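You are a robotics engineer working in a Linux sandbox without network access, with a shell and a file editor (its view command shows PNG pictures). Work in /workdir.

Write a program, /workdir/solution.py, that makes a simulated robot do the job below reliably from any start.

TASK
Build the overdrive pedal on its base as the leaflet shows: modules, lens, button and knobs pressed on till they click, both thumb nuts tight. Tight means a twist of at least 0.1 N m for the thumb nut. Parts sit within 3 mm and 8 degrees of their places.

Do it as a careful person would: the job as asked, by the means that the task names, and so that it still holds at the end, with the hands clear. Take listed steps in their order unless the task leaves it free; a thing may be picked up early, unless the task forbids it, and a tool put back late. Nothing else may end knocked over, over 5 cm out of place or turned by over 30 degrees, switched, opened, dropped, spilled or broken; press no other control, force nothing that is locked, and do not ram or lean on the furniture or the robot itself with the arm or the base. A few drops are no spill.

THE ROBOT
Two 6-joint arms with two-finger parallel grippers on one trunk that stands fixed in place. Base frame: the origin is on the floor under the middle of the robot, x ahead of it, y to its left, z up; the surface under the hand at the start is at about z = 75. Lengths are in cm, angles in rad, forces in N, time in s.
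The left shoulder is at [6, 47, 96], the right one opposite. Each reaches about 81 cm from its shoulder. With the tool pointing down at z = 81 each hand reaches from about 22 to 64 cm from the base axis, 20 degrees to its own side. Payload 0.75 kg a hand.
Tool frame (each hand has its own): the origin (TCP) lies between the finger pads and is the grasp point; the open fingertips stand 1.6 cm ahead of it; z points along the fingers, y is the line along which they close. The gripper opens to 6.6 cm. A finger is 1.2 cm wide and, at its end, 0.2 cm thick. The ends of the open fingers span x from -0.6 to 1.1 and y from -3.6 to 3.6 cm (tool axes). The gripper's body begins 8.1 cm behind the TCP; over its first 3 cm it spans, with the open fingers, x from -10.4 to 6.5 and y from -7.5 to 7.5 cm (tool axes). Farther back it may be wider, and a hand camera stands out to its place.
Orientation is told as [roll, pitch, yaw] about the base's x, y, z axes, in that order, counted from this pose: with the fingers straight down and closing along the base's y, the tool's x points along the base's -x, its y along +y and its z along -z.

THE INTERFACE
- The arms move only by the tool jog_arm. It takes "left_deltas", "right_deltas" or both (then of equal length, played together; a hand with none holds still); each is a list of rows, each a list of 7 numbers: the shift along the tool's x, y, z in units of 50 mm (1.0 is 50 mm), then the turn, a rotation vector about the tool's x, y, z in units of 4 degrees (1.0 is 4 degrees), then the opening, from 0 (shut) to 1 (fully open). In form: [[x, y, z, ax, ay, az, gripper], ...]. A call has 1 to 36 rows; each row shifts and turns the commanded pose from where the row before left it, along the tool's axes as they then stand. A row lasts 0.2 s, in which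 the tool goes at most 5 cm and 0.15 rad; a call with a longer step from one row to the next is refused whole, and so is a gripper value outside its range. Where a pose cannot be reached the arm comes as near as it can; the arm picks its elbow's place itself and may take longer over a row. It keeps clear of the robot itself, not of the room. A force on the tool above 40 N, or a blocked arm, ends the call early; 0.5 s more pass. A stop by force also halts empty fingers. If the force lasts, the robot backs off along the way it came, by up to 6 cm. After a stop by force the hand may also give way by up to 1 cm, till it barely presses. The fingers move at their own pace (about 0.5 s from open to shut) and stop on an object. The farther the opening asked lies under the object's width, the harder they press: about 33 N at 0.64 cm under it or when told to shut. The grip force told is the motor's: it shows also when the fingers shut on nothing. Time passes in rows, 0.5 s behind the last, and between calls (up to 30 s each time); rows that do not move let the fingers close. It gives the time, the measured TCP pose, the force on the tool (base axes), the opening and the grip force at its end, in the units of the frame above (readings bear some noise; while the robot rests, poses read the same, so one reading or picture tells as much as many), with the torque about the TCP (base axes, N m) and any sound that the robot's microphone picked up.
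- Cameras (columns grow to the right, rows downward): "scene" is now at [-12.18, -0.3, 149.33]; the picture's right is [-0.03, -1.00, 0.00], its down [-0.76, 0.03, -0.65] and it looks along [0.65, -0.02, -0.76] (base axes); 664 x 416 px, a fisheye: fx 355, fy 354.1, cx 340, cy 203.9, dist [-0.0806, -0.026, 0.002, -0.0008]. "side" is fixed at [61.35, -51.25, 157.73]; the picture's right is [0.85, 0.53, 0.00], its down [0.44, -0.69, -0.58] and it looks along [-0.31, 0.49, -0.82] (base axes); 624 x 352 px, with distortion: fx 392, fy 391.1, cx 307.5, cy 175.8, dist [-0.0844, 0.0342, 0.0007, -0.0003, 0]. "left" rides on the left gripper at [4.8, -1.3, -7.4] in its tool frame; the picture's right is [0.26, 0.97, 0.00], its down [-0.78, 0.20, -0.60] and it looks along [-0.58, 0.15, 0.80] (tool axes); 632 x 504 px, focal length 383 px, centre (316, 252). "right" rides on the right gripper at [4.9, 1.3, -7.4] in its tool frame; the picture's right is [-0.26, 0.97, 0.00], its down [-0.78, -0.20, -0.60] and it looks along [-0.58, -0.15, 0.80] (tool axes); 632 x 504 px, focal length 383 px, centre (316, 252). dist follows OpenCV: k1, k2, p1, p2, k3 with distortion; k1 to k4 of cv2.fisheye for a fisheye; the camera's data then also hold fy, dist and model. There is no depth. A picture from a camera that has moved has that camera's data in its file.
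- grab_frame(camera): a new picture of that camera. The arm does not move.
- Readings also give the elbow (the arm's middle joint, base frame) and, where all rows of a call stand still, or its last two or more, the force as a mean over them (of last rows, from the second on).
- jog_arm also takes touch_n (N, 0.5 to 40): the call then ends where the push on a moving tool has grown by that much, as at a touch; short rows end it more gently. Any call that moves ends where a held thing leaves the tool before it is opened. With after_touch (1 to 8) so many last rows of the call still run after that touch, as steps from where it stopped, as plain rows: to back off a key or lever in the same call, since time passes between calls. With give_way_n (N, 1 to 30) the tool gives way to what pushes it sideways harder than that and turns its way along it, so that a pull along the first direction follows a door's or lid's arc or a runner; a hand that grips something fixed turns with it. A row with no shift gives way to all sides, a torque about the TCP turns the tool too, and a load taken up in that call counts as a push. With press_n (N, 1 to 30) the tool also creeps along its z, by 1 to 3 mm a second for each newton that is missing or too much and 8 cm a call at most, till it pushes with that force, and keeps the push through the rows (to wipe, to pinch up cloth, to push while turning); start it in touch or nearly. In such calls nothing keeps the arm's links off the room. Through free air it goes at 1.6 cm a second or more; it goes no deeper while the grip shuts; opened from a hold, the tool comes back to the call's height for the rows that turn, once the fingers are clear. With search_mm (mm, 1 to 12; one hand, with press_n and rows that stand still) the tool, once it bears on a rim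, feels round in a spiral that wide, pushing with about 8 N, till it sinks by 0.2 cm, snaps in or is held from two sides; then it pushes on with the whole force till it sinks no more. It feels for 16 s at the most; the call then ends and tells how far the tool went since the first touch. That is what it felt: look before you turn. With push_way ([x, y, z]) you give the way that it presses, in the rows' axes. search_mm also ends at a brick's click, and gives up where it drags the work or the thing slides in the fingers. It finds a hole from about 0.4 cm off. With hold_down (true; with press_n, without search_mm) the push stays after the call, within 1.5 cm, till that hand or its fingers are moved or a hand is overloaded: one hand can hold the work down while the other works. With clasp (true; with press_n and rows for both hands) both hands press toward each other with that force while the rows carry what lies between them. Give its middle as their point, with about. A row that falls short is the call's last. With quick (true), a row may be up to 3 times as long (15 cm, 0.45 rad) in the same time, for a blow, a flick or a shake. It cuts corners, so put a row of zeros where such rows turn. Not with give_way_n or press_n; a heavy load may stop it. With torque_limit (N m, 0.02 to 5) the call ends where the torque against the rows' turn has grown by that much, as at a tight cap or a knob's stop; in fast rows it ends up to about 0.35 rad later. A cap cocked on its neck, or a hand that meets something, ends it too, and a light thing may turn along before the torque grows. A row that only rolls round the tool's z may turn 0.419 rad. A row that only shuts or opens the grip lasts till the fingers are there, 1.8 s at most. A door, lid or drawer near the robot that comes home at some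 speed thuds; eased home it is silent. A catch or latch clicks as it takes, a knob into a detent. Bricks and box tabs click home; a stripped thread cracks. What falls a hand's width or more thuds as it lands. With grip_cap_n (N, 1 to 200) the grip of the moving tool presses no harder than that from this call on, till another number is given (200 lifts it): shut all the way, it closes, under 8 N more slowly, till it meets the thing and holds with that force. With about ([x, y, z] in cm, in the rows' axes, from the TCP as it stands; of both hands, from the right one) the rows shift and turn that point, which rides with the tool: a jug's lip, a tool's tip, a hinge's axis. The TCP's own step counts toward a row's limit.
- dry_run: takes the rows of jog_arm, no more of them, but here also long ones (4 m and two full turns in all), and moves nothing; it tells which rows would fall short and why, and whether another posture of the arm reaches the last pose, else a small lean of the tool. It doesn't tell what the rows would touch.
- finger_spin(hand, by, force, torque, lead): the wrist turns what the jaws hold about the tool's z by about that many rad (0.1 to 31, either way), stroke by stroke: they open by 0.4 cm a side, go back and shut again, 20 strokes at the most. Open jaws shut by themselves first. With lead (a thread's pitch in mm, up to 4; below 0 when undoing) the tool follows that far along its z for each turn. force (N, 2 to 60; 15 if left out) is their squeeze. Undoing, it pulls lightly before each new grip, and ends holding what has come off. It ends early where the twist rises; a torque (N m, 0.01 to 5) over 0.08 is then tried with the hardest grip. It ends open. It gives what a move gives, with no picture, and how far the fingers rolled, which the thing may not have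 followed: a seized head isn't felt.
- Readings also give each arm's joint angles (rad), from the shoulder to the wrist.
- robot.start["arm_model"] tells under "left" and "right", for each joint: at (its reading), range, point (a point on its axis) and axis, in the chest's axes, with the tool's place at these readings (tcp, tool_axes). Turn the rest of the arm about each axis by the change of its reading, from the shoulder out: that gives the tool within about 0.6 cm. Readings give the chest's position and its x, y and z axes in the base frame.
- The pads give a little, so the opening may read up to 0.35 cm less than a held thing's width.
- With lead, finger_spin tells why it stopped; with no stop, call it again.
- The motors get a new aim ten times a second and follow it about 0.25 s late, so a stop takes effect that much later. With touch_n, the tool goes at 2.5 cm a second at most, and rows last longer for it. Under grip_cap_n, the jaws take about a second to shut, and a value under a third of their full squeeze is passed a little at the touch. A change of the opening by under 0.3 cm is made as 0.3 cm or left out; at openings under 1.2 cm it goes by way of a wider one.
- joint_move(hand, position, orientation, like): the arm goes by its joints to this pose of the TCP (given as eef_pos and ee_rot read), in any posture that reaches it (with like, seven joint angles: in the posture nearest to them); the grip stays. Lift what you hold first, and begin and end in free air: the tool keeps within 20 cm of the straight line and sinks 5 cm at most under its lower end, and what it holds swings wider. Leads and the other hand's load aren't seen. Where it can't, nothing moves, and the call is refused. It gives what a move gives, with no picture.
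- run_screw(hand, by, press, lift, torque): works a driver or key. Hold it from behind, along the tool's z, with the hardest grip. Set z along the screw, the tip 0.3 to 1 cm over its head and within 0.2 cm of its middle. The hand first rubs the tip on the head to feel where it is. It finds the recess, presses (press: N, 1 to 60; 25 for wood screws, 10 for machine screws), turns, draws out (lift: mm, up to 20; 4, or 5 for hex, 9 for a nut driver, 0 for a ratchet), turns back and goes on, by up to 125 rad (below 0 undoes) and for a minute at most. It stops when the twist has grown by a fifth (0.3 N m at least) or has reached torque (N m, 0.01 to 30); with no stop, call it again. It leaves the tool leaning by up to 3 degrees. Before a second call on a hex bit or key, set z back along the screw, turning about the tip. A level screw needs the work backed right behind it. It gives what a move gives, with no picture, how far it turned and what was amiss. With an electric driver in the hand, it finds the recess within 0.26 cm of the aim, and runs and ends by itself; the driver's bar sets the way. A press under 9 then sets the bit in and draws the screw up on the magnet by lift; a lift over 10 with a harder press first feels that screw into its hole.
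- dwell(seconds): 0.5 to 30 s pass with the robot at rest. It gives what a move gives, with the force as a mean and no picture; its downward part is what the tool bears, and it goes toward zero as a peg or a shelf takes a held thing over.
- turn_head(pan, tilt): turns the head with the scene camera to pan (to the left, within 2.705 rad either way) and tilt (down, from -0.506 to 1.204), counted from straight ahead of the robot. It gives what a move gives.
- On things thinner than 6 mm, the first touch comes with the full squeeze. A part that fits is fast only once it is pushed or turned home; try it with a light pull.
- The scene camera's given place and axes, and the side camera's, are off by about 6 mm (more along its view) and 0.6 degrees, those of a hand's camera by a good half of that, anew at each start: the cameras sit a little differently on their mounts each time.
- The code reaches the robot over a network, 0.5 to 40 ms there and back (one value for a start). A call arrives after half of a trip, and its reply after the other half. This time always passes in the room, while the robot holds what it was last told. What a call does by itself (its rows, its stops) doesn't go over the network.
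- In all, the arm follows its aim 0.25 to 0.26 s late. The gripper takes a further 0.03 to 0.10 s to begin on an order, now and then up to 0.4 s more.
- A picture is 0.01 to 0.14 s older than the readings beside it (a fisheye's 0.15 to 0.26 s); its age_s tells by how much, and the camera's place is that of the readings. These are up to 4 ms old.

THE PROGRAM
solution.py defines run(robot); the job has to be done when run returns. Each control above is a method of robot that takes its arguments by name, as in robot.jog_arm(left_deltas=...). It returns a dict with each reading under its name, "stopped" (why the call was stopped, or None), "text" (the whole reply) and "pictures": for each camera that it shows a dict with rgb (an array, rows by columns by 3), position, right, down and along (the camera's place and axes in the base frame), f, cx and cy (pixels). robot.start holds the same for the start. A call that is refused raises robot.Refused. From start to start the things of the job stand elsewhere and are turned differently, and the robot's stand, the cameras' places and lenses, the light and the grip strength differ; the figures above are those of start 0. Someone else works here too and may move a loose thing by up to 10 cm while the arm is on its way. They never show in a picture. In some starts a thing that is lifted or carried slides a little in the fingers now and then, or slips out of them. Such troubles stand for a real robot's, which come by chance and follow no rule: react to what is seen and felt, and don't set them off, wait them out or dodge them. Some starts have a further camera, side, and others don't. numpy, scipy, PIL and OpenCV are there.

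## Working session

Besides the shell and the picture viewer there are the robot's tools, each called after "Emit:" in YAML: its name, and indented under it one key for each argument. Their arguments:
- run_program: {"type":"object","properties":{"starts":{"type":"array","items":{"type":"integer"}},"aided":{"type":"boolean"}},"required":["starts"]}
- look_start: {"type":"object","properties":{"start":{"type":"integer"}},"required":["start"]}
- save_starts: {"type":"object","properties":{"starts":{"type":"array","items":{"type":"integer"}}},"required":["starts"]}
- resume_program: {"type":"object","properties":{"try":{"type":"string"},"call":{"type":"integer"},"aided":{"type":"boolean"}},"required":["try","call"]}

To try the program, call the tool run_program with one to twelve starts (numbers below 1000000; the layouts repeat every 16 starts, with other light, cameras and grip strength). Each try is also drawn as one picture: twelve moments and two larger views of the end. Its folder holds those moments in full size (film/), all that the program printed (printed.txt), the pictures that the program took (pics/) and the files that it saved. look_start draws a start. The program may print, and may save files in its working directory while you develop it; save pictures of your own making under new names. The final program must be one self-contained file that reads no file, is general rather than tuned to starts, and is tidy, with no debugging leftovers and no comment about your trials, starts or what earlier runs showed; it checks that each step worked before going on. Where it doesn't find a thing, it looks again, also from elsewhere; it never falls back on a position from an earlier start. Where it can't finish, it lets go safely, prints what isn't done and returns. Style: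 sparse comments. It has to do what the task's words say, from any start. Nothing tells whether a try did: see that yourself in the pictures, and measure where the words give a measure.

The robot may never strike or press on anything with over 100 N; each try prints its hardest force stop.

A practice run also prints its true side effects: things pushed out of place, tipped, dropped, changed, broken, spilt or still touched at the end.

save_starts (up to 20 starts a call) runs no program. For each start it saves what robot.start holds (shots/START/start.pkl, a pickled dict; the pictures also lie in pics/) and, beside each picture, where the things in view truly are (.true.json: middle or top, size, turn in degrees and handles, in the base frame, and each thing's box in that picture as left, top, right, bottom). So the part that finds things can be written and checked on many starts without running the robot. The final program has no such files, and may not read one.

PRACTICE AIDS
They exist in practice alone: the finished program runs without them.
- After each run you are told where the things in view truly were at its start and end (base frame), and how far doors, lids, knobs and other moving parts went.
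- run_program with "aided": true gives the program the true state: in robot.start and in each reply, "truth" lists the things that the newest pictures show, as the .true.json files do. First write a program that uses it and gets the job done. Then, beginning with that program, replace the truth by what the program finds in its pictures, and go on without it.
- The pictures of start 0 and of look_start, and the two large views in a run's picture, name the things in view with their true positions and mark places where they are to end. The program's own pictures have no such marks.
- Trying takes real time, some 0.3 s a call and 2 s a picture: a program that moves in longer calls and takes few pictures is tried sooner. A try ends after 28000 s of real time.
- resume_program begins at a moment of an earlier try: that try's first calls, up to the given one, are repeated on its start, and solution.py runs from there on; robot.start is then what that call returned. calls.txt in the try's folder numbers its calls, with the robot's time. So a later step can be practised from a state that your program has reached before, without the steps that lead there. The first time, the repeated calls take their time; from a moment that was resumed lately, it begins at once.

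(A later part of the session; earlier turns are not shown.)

```bash
cd /workdir; python dev/v.py 042_start73 3 1 all 248p 249p 250p 251p 252p 253p; cat dev/src/b_parts.py
```

```text
# ---------------------------------------------------------------- the kit, as the leaflet shows it
# The pedal's frame: origin on the middle of the base plate's top, x toward the foot switch.

MAT = -0.5
TABLE = MAT - 0.9
POSTS, POST_TOP = (-9.5, 9.5), 5.2
POTS = (-6.4, -3.0, 0.4)
SOCKETS = {"red": -4.7, "yellow": -1.3, "blue": 3.2}
SWITCH, LAMP = 6.4, 3.4
BOARD_Z, COVER_TOP = 1.9, 3.96
TIP, PAD = 1.62, 0.36        # the fingertip's end and the finger's middle line, in the tool's frame


def both(a, b):
    return [(a, b), (-b, -a)]


def with_nest(s):
    s.painted("wood")
    for end, arm in zip(both(11.06, 11.855), both(8.5, 11.06)):
        s.box(end, (-3.755, 3.755), (MAT, -0.115), 0.03)
        for ys in both(2.96, 3.755):
            s.box(arm, ys, (MAT, -0.115), 0.03)
    return s


def plate_shape():
    s = Shape("metal", 0.25).box((-10.99, 10.99), (-2.88, 2.88), (MAT - 0.03, -0.02), 0.1, 0.4)
    for x in POSTS:
        s.lathe(x, 0, [(0.25, 0), (0.25, POST_TOP - 0.14), (0.15, POST_TOP)], weight=1.5)
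    s.painted("blue").box((5.4, 7.4), (-1, 1), (0, 0.01), weight=1.5).painted("black")
    for end, arm in zip(both(2.5, 2.8), both(1.21, 2.5)):
        s.box(end, (-1.68, 1.68), (0, 0.54), 0.06)
        for ys in both(1.38, 1.68):
            s.box(arm, ys, (0, 0.54), 0.06)
    return s


def board_shape():
    s = Shape("green", 0.2).box((-10.3, 10.3), (-2.29, 2.29), (0, 0.16), 0.02)
    for x in POSTS:
        s.hole(x, 0, 0.16, 0.3).hole(x, 0, 0, 0.3, -1)
    s.painted("metal")
    for x in POTS:
        s.lathe(x, 0, [(0.8, 0.16), (0.8, 0.96)], 0.04, 0.6).lathe(x, 0, [(0.3, 0.96), (0.3, 3.27), (0.2, 3.37)])
    s.lathe(SWITCH, 0, [(0.58, 1.56), (0.58, 2.86), (0.47, 2.98)])
    s.lathe(SWITCH, 0, [(0.45, 2.98), (0.45, 3.68), (0.35, 3.78)])
    s.painted("blue").box((SWITCH - 0.9, SWITCH + 0.9), (-0.9, 0.9), (0.16, 1.56), 0.04)
    for paint, x in SOCKETS.items():
        s.painted(paint)
        for xs, ys in zip(both(0.64, 0.84), both(1.05, 1.245)):
            s.box(np.add(xs, x), (-1.245, 1.245), (0.16, 0.46), 0.02).box((x - 0.64, x + 0.64), ys, (0.16, 0.46), 0.02)
    return s


def cover_shape():
    s = Shape("orange", 0.2).box((-11, 11), (-2.9, 2.9), (0, COVER_TOP), 0.005)
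    for x, r in [(x, 0.325) for x in POSTS] + [(x, 0.405) for x in POTS] + [(SWITCH, 0.68)]:
        s.hole(x, 0, COVER_TOP, r)
    return s.painted("white").lathe(LAMP, 0, [(0.25, COVER_TOP), (0.25, 4.47), (0.15, 4.57)], weight=2)


def spacer_shape(paint, h):
    s = Shape(paint).lathe(0, 0, [(0.605, -h / 2), (0.605, h / 2)], 0.03)
    return s.hole(0, 0, h / 2, 0.28).hole(0, 0, -h / 2, 0.28, -1)


def battery_shape():
    s = Shape("navy").box((-2.4, 2.1), (-1.3, 1.3), (-0.85, 0.85), 0.12).painted("metal")
    s.print(0.85, [(-0.14, 0.58), (0.12, 0.58), (0.4, -0.28), (0.69, 0.58), (0.95, 0.58), (0.53, -0.6),
                   (0.27, -0.6), (-0.14, 0.58)], 2)
    s.print(0.85, [(-1.45, -0.42), (-1.07, -0.62), (-0.75, -0.45), (-0.63, 0), (-0.73, 0.45), (-1.08, 0.61),
                   (-1.42, 0.48), (-1.52, 0.2), (-1.42, -0.1)], 2)
    for ys in both(0.3, 0.95):
        s.box((2.1, 2.4), ys, (-0.32, 0.32), 0.2, 0.3)
    return s


def finger_shape(side):
    """The tapering end of a finger; its origin is on the tool's z, moved out by half the opening."""
    s = Shape("black", 0.15).block([(x, side * y, z) for xs, ys, z in
                                    [((-0.14, 0.86), (0, 0.16), 1.62), ((-1.38, 1.6), (0.324, 1.727), -2.03)]
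                                    for x in xs for y in ys])
    s.rows = [row for row in s.rows if len(row) and row[:, 2].max() > -1.9]
    return s


def palm_shape(side):
    cube = np.array(list(itertools.product((-1, 1), repeat=3)))
    s = Shape("black", 0.7).box((-3.4, 2.8), (-7.5, 7.5), (-10.7, -8.1)).box((-3.6, 3.2), (-3.2, 3.2), (-21, -10.7))
    s.block(apply(shift(-8.75, 0, -11.5) @ turn(Y * 25 * DEG), cube * (2.2, 2.3, 1.3)))
    s.box((-7, -3.4), (-2, 2), (-14, -11))
    return s.block(apply(shift(5.3, -1.3 * side, -8.05) @ turn(-Y * 36 * DEG), cube * (1.0, 1.15, 0.95)))


PLATE, NEST, BASE = plate_shape(), with_nest(Shape("wood", 0.25)), with_nest(plate_shape())
RAILS = Shape("wood").box((-7.4, -6.6), (-2.8, 2.8), (-1, 0), 0.03).box((6.6, 7.4), (-2.8, 2.8), (-1, 0), 0.03)
FINGERS = {side: finger_shape(side) for side in (1, -1)}
KNUCKLES = {side: Shape("black", 0.5).block([(x, side * y, z) for xs, ys, z in [
    ((-1.38, 1.6), (0.32, 1.73), -2.03), ((-2.3, 2.86), (0.55, 3.0), -4.53), ((-2.9, 3.1), (0.62, 3.0), -5.93),
    ((-3.2, 2.1), (0.8, 3.0), -8.1)] for x in xs for y in ys]) for side in (1, -1)}
PALMS = {side: palm_shape(side) for side in (1, -1)}
TRUNK = Shape("black", 500).box((-40, 12), (-60, 60), (-40, -12.6))     # from between the shoulders
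PEG = Shape("wood").lathe(0, 0, [(0.25, -0.3), (0.25, 0.3)], 0.03)
SHAPES = {
    "board": board_shape(),
    "cover": cover_shape(),
    "battery": battery_shape(),
    "long spacer": spacer_shape("black", 1.9),
    "short spacer": spacer_shape("white", 1.58),
    "nut": Shape("brass").lathe(0, 0, [(0.62, -0.65), (0.62, -0.25)], weight=0.5)
    .lathe(0, 0, [(0.845, -0.25), (0.845, 0.65)], 0.03).hole(0, 0, 0.65, 0.28).hole(0, 0, -0.65, 0.28, -1),
    "lens": Shape("green").lathe(0, 0, [(0.6, -0.54), (0.6, 0.26), (0.4, 0.53)]).hole(0, 0, -0.54, 0.24, -1),
    "button": Shape("chrome").lathe(0, 0, [(1.15, -0.6), (1.15, 0.45), (1.02, 0.6)]).hole(0, 0, -0.6, 0.45, -1),
    "knob": Shape("cream").lathe(0, 0, [(1.11, -0.9), (1.11, -0.66)], 0.05)
    .lathe(0, 0, [(0.845, -0.66), (0.845, 0.75), (0.735, 0.88)]).hole(0, 0, -0.9, 0.3, -1),
    **{paint + " module": Shape(paint).box((-0.6, 0.6), (-1, 1), (-0.7, 0.7), 0.08) for paint in SOCKETS},
}


class Kind:
    """A sort of part: the turns that leave it the same, the ways it can lie, and where the fingers may take it."""

    def __init__(self, name, count, grips, rim=0.22, spins=1, flips=False):
        self.name, self.count, self.shape, self.round = name, count, SHAPES[name].pack(), spins > 2
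        self.grips, self.rim, self.flips = grips, rim, flips
        self.paint, self.size = PAINTS[self.shape.paints[0]], self.shape.high.max(0) - self.shape.low.min(0)
        self.big, self.foot = self.size[0] > 10, self.shape.low[:, 2].min()
        self.same = [turn(Z * 2 * np.pi * i / spins) @ turn(X * np.pi * flip)
                     for flip in range(1 + flips) for i in range(spins)]
        self.rests, corners = [], np.vstack(self.shape.corners)
        for R in [np.eye(4)] + [turn(v * np.pi / 2) for v in (Y, X, 2 * X, -X, -Y) if not self.big]:
            R = max((turn(np.cross(Z, R[:3, 2]) * a * DEG) @ R for a in range(-12, 13, 2)),
                    key=lambda R: apply(R, corners)[:, 2].min())
            if all(norm(R[2, :3] - (other @ S)[2, :3]) > 0.1 for other, _ in self.rests for S in self.same):
                period = 2 * np.pi / sum((R @ S @ inv(R))[2, 2] > 0.99 for S in self.same)
                self.rests.append((shift(0, 0, -apply(R, corners)[:, 2].min()) @ R, period))
        self.oriented = Kind(name, count, grips, rim, spins) if flips else self


def grips(width, z=0.0, x=0.0, ways=1, frame=np.eye(4), cost=0.0):
    """Frames whose origin the fingers aim at and whose y they close along, with the part's width there."""
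    return [(shift(x, 0, z) @ frame @ turn(Z * 2 * np.pi * i / ways), width, cost) for i in range(ways)]


ACROSS, ON_END = turn(Z * np.pi / 2), turn(X * np.pi / 2)
KINDS = {kind.name: kind for kind in [
    Kind("cover", 1, sum((grips(5.8, 2.6, x, 2, cost=abs(x) / 2) for x in (0, -2, 2)), [])),
    Kind("board", 1, grips(0.6, 2.0, POTS[2], 24), rim=1.15),
    Kind("battery", 1, sum((grips(2.6, 0.2, x - 0.15, 2, cost=2 * abs(x)) for x in (0, -1.2, 1.2)), [])
         + grips(1.7, 0, -0.15, 2, ON_END, 2), rim=0.5),
    Kind("knob", 3, grips(1.68, 0.1), rim=0.4, spins=24),
    Kind("button", 1, grips(2.3), spins=24),
    Kind("nut", 2, grips(1.67, 0.2), rim=0.3, spins=24),
    Kind("lens", 1, grips(1.2), spins=24),
    *(Kind(paint + " module", 1, grips(2.0) + grips(1.2, frame=ACROSS, cost=1) + grips(1.4, frame=ON_END, cost=1),
           rim=0.5, spins=2, flips=True) for paint in SOCKETS),
    Kind("long spacer", 2, grips(1.2) + grips(1.9, frame=ON_END, cost=3), spins=24, flips=True),
    Kind("short spacer", 2, grips(1.2) + grips(1.58, frame=ON_END, cost=3), spins=24, flips=True)]}
for shape in (PLATE, NEST, BASE, RAILS, PEG, TRUNK, *FINGERS.values(), *KNUCKLES.values(), *PALMS.values()):
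    shape.pack()
```

View /tmp/a.png

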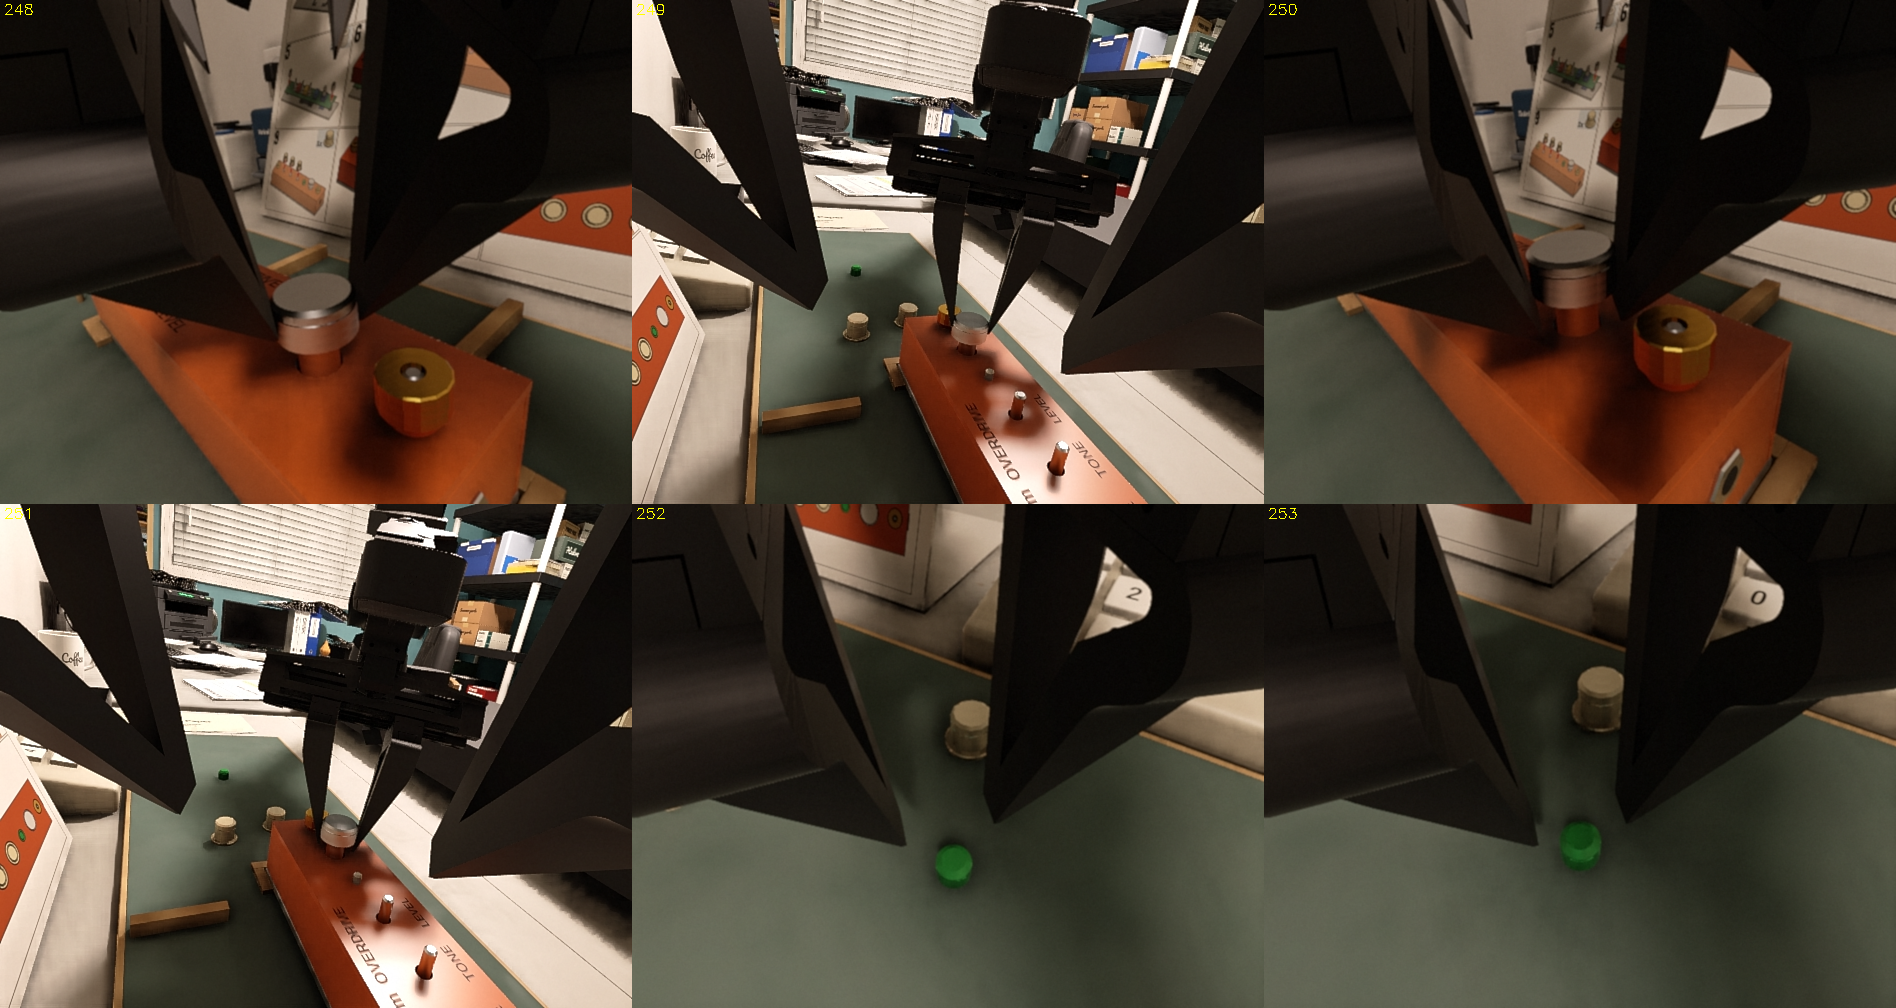

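```bash
cd /workdir; W=230 dev/L 042_start73 | sed -n 446,520p | grep -v " locate "
```

```text
[2660 c923 p280] DONE knob ('T', [42.7, 21.5, 81.4], -74.0, 0)
[2660 c923 p280] CHECKPOINT 15 call 923
[2660 c923 p280] move knob left final 0.68 (43.8,-2.2) yaw -64 pitch 15 st 56.9 -> (43.6,18.0) yaw -45 pitch 15 st 42.8 w 1.68 open 2.9 hold [0.39 0. 1.23] ('T', [42.8, -2.3, 76.8], -134.0, 0)
[2667 c926 p281] sight knob 0.9 [-0.03 0.5 -0.15 0.07 0.1 0. ] 0.15
[2669 c928 p282] sight knob 0.92 [-0.08 -0.11 -0.11 0.12 0.18 0. ] 0.15
[2678 c935 p282] at grip [ 0.42 -2.53 4.19 -0.67 -0.32 -0. ] [-2. 3.2 1. ]
[2681 c936 p282] gripped 2.0 1.68 32.5 [ 0.33 -2.71 4.66 -0.78 -0.26 0. ]
[2683 c938 p282] TROUBLE the knob was not caught 
[2686 c940 p282] move knob left final 0.69 (43.8,-2.2) yaw -34 pitch 15 st 57.2 -> (43.6,18.0) yaw -45 pitch 15 st 42.8 w 1.68 open 2.9 hold [0.39 0. 1.23] ('T', [43.0, -2.2, 76.8], -135.0, 0)
[2688 c942 p283] sight knob 0.91 [ 1.18 -0.04 0.08 -0.1 0.19 0. ] 0.05
[2690 c944 p284] sight knob 0.94 [ 0.07 -1.19 0.03 -0.35 0.28 0. ] 0.05
[2697 c951 p284] at grip [ 0.66 0.28 0.26 0.14 -0.21 0.04] [-2.1 2.3 -0.2]
[2698 c952 p284] gripped 1.56 1.68 33.0 [ 0.67 1.05 -0.46 0.23 0.01 0.2 ]
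[2701 c954 p285] gauge knob 0.74 83.11 [-0.09 0.24 -0.03 -0.04 0.84 0.01] width 1.56
[2712 c956 p285] watcher at [37.79 5.46 91.09] 65.0 35.0
[2714 c958 p287] near [-2.32 -2.2 22.84 -0.54 -0.15 -0.14] ('T', [42.4, 17.9, 83.7], -147.0, 2)
[2728 c964 p291] PECK [0. 0.] [0. 0. 0. 0.] [-2.16 -1.36 -0.13 -0.33 -0.12 -0.12] ('T', [42.5, 18.0, 82.6], -147.0, 2) [0.1 1.9 8.2]
[2743 c967 p293] PECK [0. 0.] [1.95 1.22 1.05 0. ] [-0.84 0.12 -0.98 -0.47 -0.15 0.07] ('T', [42.6, 18.1, 82.5], -147.0, 2) [0.3 0.4 4.5]
[2756 c970 p295] PECK [0. 0.] [2.42 1.16 0.92 0. ] [ 0.86 0.95 0.02 -0.47 -0.34 0.03] ('T', [42.8, 18.2, 82.6], -147.0, 2) [-1.9 1.3 7.5]
[2769 c973 p297] PECK [0. 0.] [2.07 0.77 1.2 0. ] [-0.81 -1. -0.14 -0.48 0.03 -0.24] ('T', [42.6, 18.0, 82.5], -148.0, 2) [-0.6 1.9 5.9]
[2782 c976 p299] PECK [0.8 0. ] [2.4 1.17 1.18 0. ] [-0.13 0.71 -0.67 -0.47 0.1 -0.03] ('T', [42.7, 18.2, 82.5], -148.0, 1) [-1. -0.3 3.7]
[2795 c979 p301] PECK [0. 0.8] [2.77 0.89 0.83 0. ] [-0.54 0.8 -0.71 -0.36 0.06 0. ] ('T', [42.6, 18.2, 82.5], -148.0, 1) [ 0.7 -0.3 2. ]
[2808 c982 p303] PECK [-0.8 0. ] [2.98 0.89 0.12 0. ] [-0.6 -0.58 -0.63 -0.57 -0.08 -0.18] ('T', [42.6, 18.0, 82.5], -148.0, 2) [-1.8 2. 8.8]
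[2820 c985 p305] PECK [-0. -0.8] [2.9 1.12 0.85 0. ] [ 0.2 0.33 -0.93 -0.39 0.03 0.16] ('T', [42.7, 18.1, 82.5], -148.0, 1) [-1.4 0.9 5.4]
[2834 c988 p307] PECK [1.32 0.72] [2.82 0.67 0.94 0. ] [ 1.39 0.34 0.15 -0.35 0.09 0.16] ('T', [42.9, 18.1, 82.6], -148.0, 1) [-3.1 2.4 8. ]
[2847 c991 p309] PECK [0.04 1.5 ] [2.8 0.82 1.29 0. ] [ 1.21 1.37 0.01 -0.35 0.07 0.18] ('T', [42.9, 18.2, 82.6], -148.0, 1) [-0.5 1.6 7.2]
[2860 c994 p311] PECK [-1.28 0.78] [2.32 0.87 1.5 0. ] [-1.21 1.66 -0.06 -0.38 -0.15 0.03] ('T', [42.6, 18.2, 82.6], -148.0, 2) [-0.9 1.6 4.3]
[2873 c997 p313] PECK [-1.32 -0.72] [2.29 0.52 1.11 0. ] [-1.06 -0.02 -0.64 -0.29 -0.24 -0.11] ('T', [42.6, 18.1, 82.5], -148.0, 2) [ 0.6 -0.4 3.2]
[2887 c1000 p315] PECK [-0.04 -1.5 ] [2.19 0.24 0.64 0. ] [-0.92 -1.95 -0.01 -0.33 0.08 -0.17] ('T', [42.6, 17.9, 82.6], -148.0, 1) [-2.3 2. 7.2]
[2901 c1003 p317] PECK [ 1.28 -0.78] [2.54 0.42 0.86 0. ] [ 1.87 -1.27 0.1 -0.35 -0.22 -0.2 ] ('T', [42.9, 17.9, 82.6], -149.0, 2) [1.3 1. 7.4]
[2901 c1003 p317] TROUBLE the knob did not go in 
[2917 c1007 p318] gauge knob 0.73 84.14 [-0.13 0.04 0.4 0.06 0.18 -0.02] width 1.56
[2923 c1010 p318] set down [-0.28 1.41 -2.18 0. 0.07 -0.03]
[2926 c1012 p318] move knob left final 0.75 (43.9,-2.5) yaw -34 pitch 15 st 57.5 -> (43.6,18.0) yaw -15 pitch 15 st 43.1 w 1.68 open 2.9 hold [0.39 0. 1.23] ('T', [42.9, -2.5, 76.8], -137.0, 0)
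[2928 c1014 p319] sight knob 0.93 [ 0.33 0.29 -0.18 0.17 -0.09 -0. ] 0.05
[2930 c1016 p320] sight knob 0.92 [ 0.16 0.07 -0.22 -0.1 0.13 0. ] 0.05
[2938 c1024 p320] at grip [-1.03 0.23 -2.28 0.01 -0.02 -0.06] [ 1.7 -0.7 -1.1]
[2940 c1025 p320] gripped 1.56 1.68 32.7 [-0.66 0.38 -2.36 -0.11 0.01 0. ]
[2944 c1027 p321] gauge knob 0.75 91.8 [-0.02 0.24 0.9 -0.42 0.99 0.11] width 1.56
[2956 c1029 p321] watcher at [37.79 5.46 91.09] 65.0 35.0
[2958 c1031 p323] near [-4.66 0.94 23.78 -0.34 -0.05 0.31] ('T', [42.3, 18.1, 83.8], -119.0, 1)
[2973 c1037 p327] PECK [0. 0.] [0. 0. 0. 0.] [-3.82 0.07 -0.19 -0.43 -0.1 -0.12] ('T', [42.4, 18.0, 82.6], -119.0, 1) [-2.9 1. 7.6]
[2988 c1040 p329] PECK [0. 0.] [ 3.44 -0.07 0.8 0. ] [-0.66 0.07 -2.63 -0.18 -0.14 -0.26] ('T', [42.7, 18.0, 82.3], -120.0, 1) [ 1.4 -0.4 0.6]
[2997 c1041 p329] lower 0.04 [-0.49 0.66 4.27 -0.56 -0.57 -0.23] [ 2. -1.5 1.4]
[3002 c1042 p329] lower 0.04 [-0.93 0.15 3.72 -0.56 -0.58 0.06] [-0.2 1.3 1.1]
[3004 c1044 p331] down [-0.57 -0.07 4.05 -0.61 -0.68 0.06] ('T', [42.7, 18.0, 81.8], -119.0, 2) [-0.2 1.3 1.1]
[3010 c1045 p331] push 7.78 [-0.6 0.37 -1.77 -0.5 -0.26 0.03] [ 5.3 -4.3 3.3] False False
[3015 c1046 p331] push 15.56 [-0.25 0.84 -2.25 -1.32 -0.48 0.23] [ 6.3 -3.5 11.8] False False
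[3019 c1047 p331] < jog_arm {} None heard: snap
[3019 c1047 p331] push 24.88 [-0.3 1.25 -3.42 -1.98 -0.41 0.67] [ 3.9 -2.2 25.8] False True
[3025 c1050 p331] DONE knob ('T', [42.7, 18.1, 81.4], -119.0, 0)
[3025 c1050 p331] CHECKPOINT 16 call 1050
[3026 c1050 p331] move knob right stage 3.06 (51.9,-11.2) yaw 47 pitch 8 st 55.6 -> (37.2,0.2) yaw 60 pitch 7 st 54.0 w 1.68 open 2.9 hold [0.37 0. 1.07] ('T', [50.9, -11.5, 76.8], -34.0, 0)
[3031 c1053 p332] sight knob 0.88 [ 0.33 0.03 -0.09 0.16 -0.09 0. ] 0.15
```

```bash
cd /workdir; dev/S 042 | cut -c1-330; W=230 dev/L 042_start76 | grep -B8 -A6 "was not caught" | grep -v " locate "
```

```text
== 042_start53
0: p0; 1: lf p1; 2: lf p1; 3: rf p1; 4: lf p2 ease6; 5: rs lf ls ls lf p2 |the red module did not click ; 6: rs lf p1 reg1; 7: rs rf p1; 8: lf p1; 9: ls rf p2 ease3; 10: lf p1; 11: rf p1 str10; 12: rf p1 str10; 13: rf p3; 14: rf p1; 15: rf p2; 16: rf p2; 17: rf p2; 
  END [2713  
== 042_start55
0: p0; 1: lf p1 reg1; 2: lf p1 reg2 ease7; 3: rs lf p1; 4: lf p1 ease2; 5: rs lf p1 reg2; 6: ls lf lf p1 reg2 |the yellow module went missing ; 7: ls lf ls rs lf p2 |the blue module did not click ; 8: lf p6 ease3 v0.8/2.26; 9: lf p1; 10: lf p1; 11: lf p1 str10; 12: rf p1 str10; 13: rf p1; 14: lf p3; 15: lf p2; 16: lf p11 reg1 ea
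  END [3105  
== 042_start66
0: p0; 1: lf p1 reg1; 2: ls rf p1 reg4; 3: rf p1; 4: rf p1; 5: rs lf rs rs lf p2 reg3 |the red module did not click ; 6: rs lf rs rs lf p2 |the yellow module did not click ; 7: rf p1; 8: lf p1; 9: ls rf p1 reg1 ease4 v0.8/2.09; 10: lf p1; 11: rf p1 str10; 12: rf p1 str10; 13: rf p2; 14: rf p2; 15: rf p2; 16: rf p2; 17: rf p2; 
  END [3039  
== 042_start67
0: p0; 1: lf p1; 2: lf p2 reg1 ease8; 3: rf p1 v0.75/2.65; 4: lf p1; 5: rs rs lf ls ls lf p2 |the red module did not click ; 6: rs lf p1; 7: rf ls ls rf ls ls rf p3 reg1 |the blue module did not click  |the blue module did not click ; 8: lf p1; 9: ls rf p1; 10: lf p1; 11: rf p1 str10; 12: rf p1 str10; 13: rf p2 ease4; 14: rf p3;
  END [3168  
== 042_start68
0: p0; 1: lf p1; 2: lf p1 reg1; 3: rf p1; 4: lf p1 ease5; 5: rs ls lf p1; 6: rs ls lf ls ls lf p2 |the yellow module did not click ; 7: rs rf p1 reg2; 8: lf p1 ease4; 9: lf p1 reg1; 10: lf p1; 11: rs lf p1 str10; 12: rf p1 str17; 13: rf p2; 14: rf p2; 15: rs lf p1 reg1; 16: rf p2; 17: rf p3; 
  END [3416  
== 042_start70
0: p0; 1: lf p3 ease5; 2: lf p1; 3: rs lf p1; 4: lf p1; 5: rs rs ls lf p1 |the red module went missing ; 6: rs lf ls ls lf p2 |the yellow module did not click ; 7: rs ls lf ls ls lf p2 reg1 |the blue module did not click ; 8: ls lf p1 v0.89/2.29; 9: lf p2; 10: lf p1; 11: rs lf p1 str10; 12: rf p1 str20; 13: rf p3; 14: rs lf p1; 
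  END [3595  
== 042_start71
0: p0; 1: lf p1 reg1; 2: lf p1 reg1 ease5; 3: rs rs lf p1 |the battery went missing ; 4: lf p1; 5: rs lf p1; 6: ls lf p1; 7: ls lf ls rs lf p2 |the blue module did not click ; 8: lf p2 ease3; 9: lf p1; 10: lf p1; 11: lf p1 str10; 12: rf p1 str10; 13: rf p2; 14: lf p2; 15: lf p2 reg1; 16: lf p8 reg1 ease16; 17: rs lf p3; 
  END [3127  
== 042_start73
0: p0; 1: lf p2; 2: lf p4 ease8; 3: rs lf p1; 4: lf p2; 5: ls lf p1; 6: rs lf p1; 7: rs lf p1; 8: lf p1 ease5; 9: lf p1; 10: lf p1; 11: lf p3 ease6 str10; 12: rf p2 str10; 13: rf rf p3 reg1 |the button went missing  H:pop; 14: rs lf p1 reg1; 15: lf p2 reg1; 16: lf lf lf p16 |the knob was not caught  |the knob did not go in ; 17:
  END [3163  
== 042_start76
0: p0; 1: lf p1 reg4; 2: lf p2 ease8; 3: rs lf p1; 4: lf p2; 5: rs ls lf p1 reg1; 6: rs ls lf p1 reg2; 7: rs lf p1 reg2; 8: ls lf p1 ease3 v0.87/2.45 |the short spacer went missing ; 9: ls rf p2; 10: lf p1; 11: rs lf p1 str10; 12: rf p1 str20; 13: rf p2; 14: rs lf p1 reg1; 15: rs lf lf p3 reg1 |the knob was not caught ; 16: rs l
  END [3417  
== 042_start77
0: p0; 1: lf p1; 2: lf p1; 3: rs lf p1; 4: lf p1; 5: rs lf ls rs lf p2 |the red module did not click ; 6: rs lf ls rs lf p2 reg1 |the yellow module did not click ; 7: rs ls lf p1; 8: lf p2; 9: lf p2; 10: lf p1; 11: lf p2 str10; 12: rf p1 str17; 13: rf p1; 14: rf p2; 15: lf p2; 16: rf p1; 17: rf p3; 
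  END [3494  
== 042_start78
0: p0; 1: lf p1; 2: ls ls rf p1 reg5; 3: rf p1 v0.78/2.43; 4: rf p1; 5: rs lf p1; 6: rs lf ls ls lf p2 |the yellow module did not click ; 7: rs rs rf ls ls rf p2 |the blue module did not click ; 8: lf p2; 9: lf p1; 10: lf p1; 11: rf p1 str10; 12: rf p1 str10; 13: rf p2; 14: rf p4 reg1; 15: rf p4; 16: rf p2; 17: rf p2; 
  END [3054  
== 042_start79
0: p0; 1: lf p3 ease6; 2: lf p1 ease4; 3: rs lf p1; 4: lf p1 ease3; 5: ls lf p1; 6: rs lf p1; 7: rs lf p1; 8: lf p1 ease3; 9: lf p4; 10: lf p1; 11: lf p1 str10; 12: rf p2 str10; 13: rf p2; 14: rs lf p1; 15: lf p4; 16: lf p2; 17: rs lf p3; 
  END [2747  
[3097 c1020 p284] gauge knob 0.7 90.67 [-0.31 -0.07 -0.51 -0.25 0.61 0.03] width 1.56
[3101 c1022 p285] gauge knob 0.68 88.13 [ 0.13 -0.06 0.41 -0.06 -1.69 0.01] width 1.53
[3105 c1023 p285] set down [ 0.34 -0.23 0.01 0.08 0.06 -0.14]
[3109 c1025 p285] move knob left final 0.17 (41.2,-0.1) yaw -30 pitch 7 st 56.4 -> (47.7,16.1) yaw -45 pitch 7 st 49.8 w 1.68 open 2.9 hold [0.37 0. 1.18] ('T', [52.8, -15.2, 76.8], 180.0, 0)
[3116 c1028 p286] sight knob 0.88 [-1.2 -0.2 0.05 -0.23 -0.05 -0. ] 0.05
[3118 c1030 p287] sight knob 0.85 [ 0.05 0.06 0.01 -0.18 0.07 -0. ] 0.05
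[3125 c1037 p287] at grip [-0.17 -1.23 3.24 -0.25 0.2 0.13] [ 0.7 1.1 -0.4]
[3127 c1038 p287] gripped 2.08 1.68 33.3 [-1.16 -1.25 3.19 -0.12 0.43 0.13]
[3130 c1040 p287] TROUBLE the knob was not caught 
[3132 c1042 p287] move knob left final 0.24 (41.1,0.0) yaw 0 pitch 7 st 57.1 -> (47.7,16.1) yaw -45 pitch 7 st 49.8 w 1.68 open 2.9 hold [0.37 0. 1.18] ('T', [52.8, -15.2, 76.8], 180.0, 0)
[3134 c1044 p288] sight knob 0.88 [ 2.45 1.33 0.01 -0.13 -0.14 0. ] 0.05
[3136 c1046 p289] sight knob 0.86 [ 0. 0.16 0.03 -0.09 -0.04 0. ] 0.05
[3142 c1052 p289] at grip [-0.12 -0.3 -0.61 -0.06 0.12 0.05] [ 0.5 -0.4 -1.3]
[3143 c1053 p289] gripped 1.56 1.68 32.8 [-0.05 0.31 -0.94 0.05 0.09 0.04]
[3146 c1055 p290] gauge knob 0.6 83.29 [-0.06 0.25 0.41 -0.03 1.13 0. ] width 1.56
```

```bash
cd /workdir; cat dev/src/e_bench.py
```

```text
# ---------------------------------------------------------------- the bench: what stands where, and moving among it

# views of the pedal for the calibration: the hand's yaw and pitch, its distance, and the aim along the pedal
STATIONS = [(0, 10, 31, 0), (45, 20, 24, 0), (90, 5, 22, 2), (130, 0, 26, 0), (60, 40, 17, -3), (20, 30, 19, 3),
            (0, 0, 16, 5), (-45, 0, 24, 2), (-90, 0, 20, 3), (75, 15, 15, 5), (30, -15, 27, 0)]


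class Thing:
    def __init__(self, kind, pose, shape=None):
        self.kind, self.pose, self.shape = kind, pose, (shape or SHAPES[kind]).pack()
        self.sort, self.step = KINDS.get(kind), None

    @property
    def centre(self):
        return apply(self.pose, self.shape.middle)

    @property
    def corners(self):
        return apply(self.pose, np.vstack(self.shape.corners))

    def holds(self, point, margin):
        return self.shape.distance(apply(inv(self.pose), point[None]), 1) < margin


def apart(a, A, b, B, limit):
    """The distance between two posed shapes, if under limit."""
    a.pack(), b.pack()
    if norm(apply(A, a.middle) - apply(B, b.middle)) > a.radius + b.radius + max(limit, 0):
        return limit
    T = inv(B) @ A
    return a.distance(apply(inv(T), b.points), b.distance(apply(T, a.points), limit))


class Bench:
    def __init__(self, robot):
        self.robot = robot
        self.arms = [Arm(robot, "left"), Arm(robot, "right")]
        self.base, self.calibration, self.things = None, None, []
        self.mat, self.wall = None, np.inf
        self.trying, self.failed = None, []     # the hand pose being worked toward, and those that led to trouble

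    def other(self, arm):
        return self.arms[arm is self.arms[0]]

    def level(self, height):
        return (self.base.pose[2, 3] if self.base else 77) + height

    def room(self, arm, T, width, load=(), skip=(), limit=1.5, enough=-0.2):
        """The least gap between the loaded hand at T and what is on the bench, or the first one under enough."""
        pieces = arm.pieces(T, width) + [(shape, T @ hold) for shape, hold in load]
        other = self.other(arm)
        things = [(t.shape, t.pose) for t in self.things if t.pose is not None and t not in skip
                  and t not in (arm.held, other.held) and norm(t.centre - T[:3, 3]) < t.shape.radius + 26]
        floor = self.level(TABLE if self.mat else MAT)
        for shape, pose in pieces:
            corners = apply(pose, np.vstack(shape.corners))
            limit = min(limit, corners[:, 2].min() - floor, self.wall - corners[:, 0].max())
            for obstacle, place in things:
                limit = apart(shape, pose, obstacle, place, limit)
            if limit < enough:
                return limit
        return limit

    def between(self, arm, T, width, load=()):
        """What is left of the gap that an arm at T should keep from the other arm."""
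        other = self.other(arm)
        there = other.tool()
        if norm(there[:3, 3] - T[:3, 3]) > 50:
            return 2
        theirs, bones, mine = other.pieces(there, other.width), other.bones(other.q), arm.bones(arm.rough_joints(T))
        if other.held:
            theirs.append((other.held.shape, there @ other.hold))
        gaps = [norm(mine[:, None] - bones, axis=2).min() - 12, theirs[0][0].distance(apply(inv(there), mine), 10) - 8]
        for shape, pose in arm.pieces(T, width) + [(shape, T @ hold) for shape, hold in load]:
            gaps.append(shape.distance(apply(inv(pose), bones), 10) - 8)
            gaps += [apart(shape, pose, b, B, 5) - 3 for b, B in theirs]
        return min(gaps)

    def raised(self, arm, T, height):
        """The pose lifted to a height, and drawn in toward the shoulder as far as the reach asks."""
        T = shift(0, 0, max(0, height - T[2, 3])) @ T
        inward = unit((arm.shoulder - T[:3, 3]) * (1, 1, 0))
        for _ in range(20):
            if arm.stretch(T) > 59.2:
                T = shift(*inward * 0.5) @ T
        return T

    def way_out(self, arm, T, width, load):
        """Poses that lead straight back from T till the hand and its load are clear of the things behind the mat."""
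        axis = (T @ arm.hold)[:3, 0] * (1, 1, 0) if arm.held and arm.held.sort.big else X
        back = 0.3 * Z - (axis * np.sign(axis[0]) if abs(axis[0]) > 0.5 else X)
        others, way = [t for t in self.things if "clutter" not in t.kind], [T]
        while len(way) < 12 and self.room(arm, way[-1], width, load, others) < (1 if len(way) > 1 else 0):
            way.append(shift(*2 * back) @ way[-1])
        return way

    def route(self, arm, T, width, margin=1.0):
        """Joint angles that lead to T with room all the way, or None."""
        load = [(arm.held.shape, arm.hold)] if arm.held else []
        least = min(self.between(arm, arm.tool(), width, load) - 0.3, 0)
        if self.between(arm, T, width, load) < 0:
            return None
        zones = [t for t in self.things if "clutter" in t.kind]
        out, into = (self.way_out(arm, P, width, load) for P in (arm.tool(), T))
        ends = [(way[0][:3, 3], self.room(arm, way[0], width, load, zones if way[1:] else (), enough=-9) - 0.1)
                for way in (out, into)]

        def needed(P):
            reach = [(room, norm(P[:3, 3] - end)) for end, room in ends]
            return min(margin, *(min(room + 0.7 * d, max(room, -0.1) + 0.12 * d) for room, d in reach))

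        def free(path, skip=()):
            for a, b in zip(path, path[1:]):
                n = int(norm((b - a) * (55, 50, 35, 20, 20, 12)) / 1.5) + 1
                for t in np.random.default_rng(0).permutation(n):
                    P = arm.tool(a + (b - a) * (t + 0.5) / n)
                    need = needed(P)
                    if self.room(arm, P, width, load, skip, 1.0, need) < need:
                        return False
                    if self.between(arm, P, width, load) < least:
                        return False
            return True

        def detours():
            yield []
            here, there = out[-1], into[-1]
            low = max(min(here[2, 3], there[2, 3]), self.level(3))
            for back, rise in itertools.product((0, 7, 14), (1.5, 4, 7, 10, 14, 19)):
                first, last = (self.raised(arm, P, low + rise) for P in (here, there))
                aside = [shift(-back, arm.side * back / 2, 0) @ P for P in (first, last) if back]
                start, end = (nudge(P, gap(P, top) * min(2 / rise, 0.5)) for P, top in ((here, first), (there, last)))
                yield [arm.joints(P) for P in (start, first, *aside, last, end)]

        head, tail = [arm.q] + [arm.joints(P) for P in out[1:]], [arm.joints(P) for P in into[::-1]]
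        if free(head, zones) and free(tail, zones):
            return next((head[1:] + way + tail for way in detours() if free(head[-1:] + way + tail[:1])), None)
        return None

    def travel(self, arm, T, opening=None):
        opening = arm.opening if opening is None else opening
        width = arm.width if arm.held else max(opening, arm.width)
        path = self.route(arm, T, width)
        if path is None and self.park(self.other(arm)):
            path = self.route(arm, T, width)
        path = path or self.route(arm, T, width, 0.4) or self.route(arm, T, width, 0.1)
        if path is None:
            raise Trouble(f"no free way for the {arm.name} arm")
        arm.opening = opening
        if norm(arm.tool()[:3, 3] - T[:3, 3]) > 6:
            arm.trim, arm.anchored = np.eye(4), False
            path[-1] = arm.joints(T)
        if arm.follow(path, 2.5 if arm.held else 3.5):
            raise Trouble(f"the {arm.name} arm was stopped on its way")

    def park(self, arm):
        """Takes an arm out of the other's way; tells whether it moved."""
        T = shift(31, arm.side * 40, self.level(20)) @ hand_pose(-arm.side * 0.3)
        if norm(arm.tool()[:3, 3] - T[:3, 3]) < 3:
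            return False
        path = self.route(arm, T, arm.width) or self.route(arm, T, arm.width, 0.3)
        if path:
            arm.follow(path)
        return bool(path)

    def viewpoint(self, arm, target, distance, orientation, ray=17 * DEG):
        """The tool's pose that puts the target in the clear part of the picture."""
        eye = arm.mount[:3, 3]
        spot = eye + distance * unit(np.array([-np.tan(ray), -eye[1] / distance, 1]))
        return shift(*target) @ orientation @ shift(*-spot)

    def look(self, arm, picture=None):
        picture = picture or self.robot.grab_frame(camera=arm.name)["pictures"][arm.name]
        tool, other = arm.tool(), self.other(arm)
        back = inv(tool @ arm.mount)
        screens = [(shape, back @ T, 0.1 if self.calibration else 0.5) for shape, T in arm.pieces(tool, arm.width)[1:]]
        screens += [(shape, back @ T, 0.25) for shape, T in other.pieces(other.tool(), other.width)]
        centre = np.array([picture["cx"], picture["cy"]]) - 0.5
        return View(picture["rgb"], picture["f"], centre, tool @ arm.mount, screens, arm.balance)

    # -- calibration

    def find_base(self):
        """Looks over the bench till one of the hands sees the base plate."""
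        spots = [(x, y, yaw) for yaw in (0, 0.7) for x, y in ((33, 8), (33, 22), (42, 10), (26, 5))]
        for (x, y, yaw), arm in itertools.product(spots, self.arms):
            self.park(self.other(arm))
            self.travel(arm, shift(x, arm.side * y, self.level(24)) @ hand_pose(-arm.side * yaw), 6.6)
            view = self.look(arm)
            tint = mat_tint(view.rgb)
            view.balance = view.balance if tint is None else tint
            guesses = []
            for centre, area in view.blobs("blue", 40):
                p = view.on_plane(centre, self.level(-0.7))
                if 0.3 < area / (2 * view.f / norm(p - view.pose[:3, 3])) ** 2 < 2:
                    guesses += [view.scan(BASE, shift(*p) @ turn(Z * a) @ shift(-SWITCH, 0, 0), 8)
                                for a in np.arange(0, 360, 5) * DEG]
            if guesses:
                T = max(guesses, key=lambda guess: guess[0])[1]
                sigma = [1.5] * 3 + [0.06] * 3
                fit = Fit([(view, BASE)], lambda d: [inv(view.pose) @ nudge(T, d)], sigma, (10, 6, 4, 3))
                if fit.support[0] > 0.6 and fit.seen[0] > 100:
                    self.base = Thing("base", T, BASE)
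                    self.things.append(self.base)
                    self.wall = T[0, 3] + 13
                    return arm
        raise Trouble("the base plate was not found")

    def fit_mount(self, arm, shots):
        """Finds where the camera sits on the gripper, from the fingers' edges in (view, opening) pairs."""
        bare = [(View(v.rgb, v.f, v.centre, None, [], arm.balance), w) for v, w in shots]
        terms = [(view, FINGERS[s]) for view, _ in bare for s in (1, -1)]
        sigma = np.array([0.25, 0.25, 0.35, 0.007, 0.007, 0.007])

        def place(x):
            back = inv(arm.mount @ twist(x))
            return [back @ shift(0, s * w / 2, 0) for _, w in bare for s in (1, -1)]

        traces = [Trace(view, shape, T) for (view, shape), T in zip(terms, place(np.zeros(6)))]
        shades = [np.log(trace.view.map("smooth").mean(2) + 10) for trace in traces]

        def contrast(x, d):
            total = 0
            for trace, shade, T in zip(traces, shades, place(x)):
                uv, n = trace.view.pixel(apply(T, trace.points[trace.rim])), trace.normal[trace.rim] * d
                total += np.minimum(np.diff(sample(shade, np.stack([uv - n, uv + n])), axis=0), 0.6).sum()
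            return total

        x = np.zeros(6)
        for d in (14, 8, 4, 2):
            best = contrast(x, d)
            for _, step in itertools.product(range(4), np.vstack([np.eye(6)[:3], -np.eye(6)[:3]]) * d * 0.012):
                while (score := contrast(x + step, d)) > best:
                    x, best = x + step, score
        fit = Fit(terms, place, sigma, (5, 3, 3), x)
        if np.mean(fit.support) < 0.5:
            raise Trouble(f"the {arm.name} fingers were not made out")
        arm.mount = arm.mount @ twist(fit.x)
        log('mount', arm.name, fit.x, np.round(fit.support, 2), arm.balance)

    def in_way(self, view, but):
        """The parts that may hide others in a view."""
        back = inv(view.pose)
        return [(t.shape, back @ t.pose, 0.05) for t in self.things if t not in but and t.sort and t.pose is not None]

    def leads(self, view, doubt):
        """The likeliest ways in which a view may be off, in units of the doubt, when that is large."""
        small, corners, leads = view.cut((0, 0), view.size, 2), BASE.points[::len(BASE.points) // 12], []
        pedal = inv(view.pose) @ self.base.pose
        for x in np.random.default_rng(0).normal(size=(30, 6)):
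            for radius in (60, 6):
                _, score, _, spot = cv2.minMaxLoc(small.match(BASE, self.base.pose @ twist(doubt @ x), radius))
                J = slope(lambda y: small.pixel(apply(pedal @ twist(doubt @ y), corners)).ravel(), x)[1] / 3
                miss = np.tile(np.subtract(spot, radius) / 3, len(corners))
                x = x + np.linalg.solve(J.T @ J + np.eye(6), J.T @ miss - x)
            leads.append((score - 0.003 * x @ x, x))
        return [x for _, x in sorted(leads, key=lambda lead: -lead[0])[:6]]

    def anchor(self, arm, view, learn=True):
        """Corrects a view's pose, and the arm's, by what is fixed to the pedal; the calibration learns from it."""
        fixed = self.fixed()
        doubt = np.linalg.cholesky(self.calibration.doubt(arm))
        pedal = inv(view.pose) @ self.base.pose
        blur = norm(doubt[:3], axis=1).max() * view.f / norm(pedal[:3, 3])
        inner = [inv(self.base.pose) @ t.pose for t in fixed]

        def attempt(x):
            return Fit([(view, t.shape) for t in fixed], lambda y: [pedal @ twist(doubt @ y) @ T for T in inner],
                       np.ones(6), (10, 6, 4, 3) if blur > 4 else (8, 4, 3), x, lambda v: self.in_way(v, fixed))

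        fit, unsure = attempt(None), blur > 4 and len(fixed) == 1
        if unsure and fit.merit < 0.78 and sum(fit.seen) > 60:
            fit = max([fit] + [attempt(x) for x in self.leads(view, doubt)], key=lambda fit: fit.merit)
            fit = max(fit, attempt(fit.x), key=lambda fit: fit.merit)
        self.last = fit  # dev
        if sum(fit.seen) < 60 or fit.merit < (0.62 if unsure else 0.5):
            return False
        seen = pedal @ twist(doubt @ fit.x)
        if learn:
            self.calibration.add(arm, seen, inv(doubt).T @ fit.info @ inv(doubt))
            move = self.calibration.pedal() @ inv(self.base.pose)
            for thing in self.things:
                thing.pose = None if thing.pose is None else move @ thing.pose
        view.pose, view.doubt = self.base.pose @ inv(seen), 0.05
        self.trim(arm, view.pose)
        return True

    def trim(self, arm, camera):
        arm.trim, arm.anchored = camera @ inv(arm.tool(errors=arm.errors) @ arm.mount), True
        arm.read(arm.reply)

    def fixed(self):
        """What is fitted to the pedal and serves as a landmark."""
        return [t for t in self.things if t is self.base or t.step and (t.sort.big or t.step.z >= COVER_TOP)]

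    def calibrate(self):
        first = self.find_base()
        self.calibration, views = Calibration(self.arms, self.base.pose), []
        for arm in (first, self.other(first)):
            self.park(self.other(arm))
            shots = []
            for opening in (2.4, 4.2, 6.6):
                self.travel(arm, shift(31 + opening / 2, arm.side * 20, self.level(17)) @ hand_pose(0, -0.2), opening)
                arm.grip(opening)
                shots.append((self.look(arm), arm.width))
            tints_seen = [t for t in (mat_tint(view.rgb) for view, _ in shots) if t is not None]
            arm.balance = np.median(tints_seen, axis=0) if tints_seen else arm.balance
            self.fit_mount(arm, shots)
            taken = []
            for yaw, pitch, distance, along in STATIONS:
                target = self.base.pose[:3, 3] + Y * arm.side * along
                view = self.glance(arm, target, distance, hand_pose(-arm.side * yaw * DEG, pitch * DEG))
                taken += [(view, inv(self.base.pose) @ view.pose)] if view and view.anchored else []
            if len(taken) < 6:
                raise Trouble(f"the {arm.name} camera could not be calibrated")
            views += taken
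        for view, pose in views:
            view.pose = self.base.pose @ pose
        return [view for view, _ in views]

    def glance(self, arm, target, distance, orientation, ray=25 * DEG):
        """A view of the target from about this way, or None."""
        outward = unit((target - arm.shoulder) * (1, 1, 0))
        for tilt, more in itertools.product(np.arange(0, 50, 5) * DEG, (0, 3)):
            T = self.viewpoint(arm, target, distance + more, turn(np.cross(outward, Z) * tilt) @ orientation, ray)
            if arm.reaches(T, 57.5) and self.room(arm, T, 6.6, limit=3) >= 2:
                self.travel(arm, T, 6.6)
                view, arm.anchored = self.look(arm), False
                before = view.pose  # dev
                view.anchored = self.anchor(arm, view)
                view.maps.clear()
                log('glance', arm.name, view.anchored, round(tilt / DEG), np.round(self.last.support, 2), np.round(self.last.seen), untwist(inv(inv(before) @ self.base.pose) @ inv(view.pose) @ self.base.pose) * np.repeat((10, 1 / DEG), 3))
                return view
        return None
```

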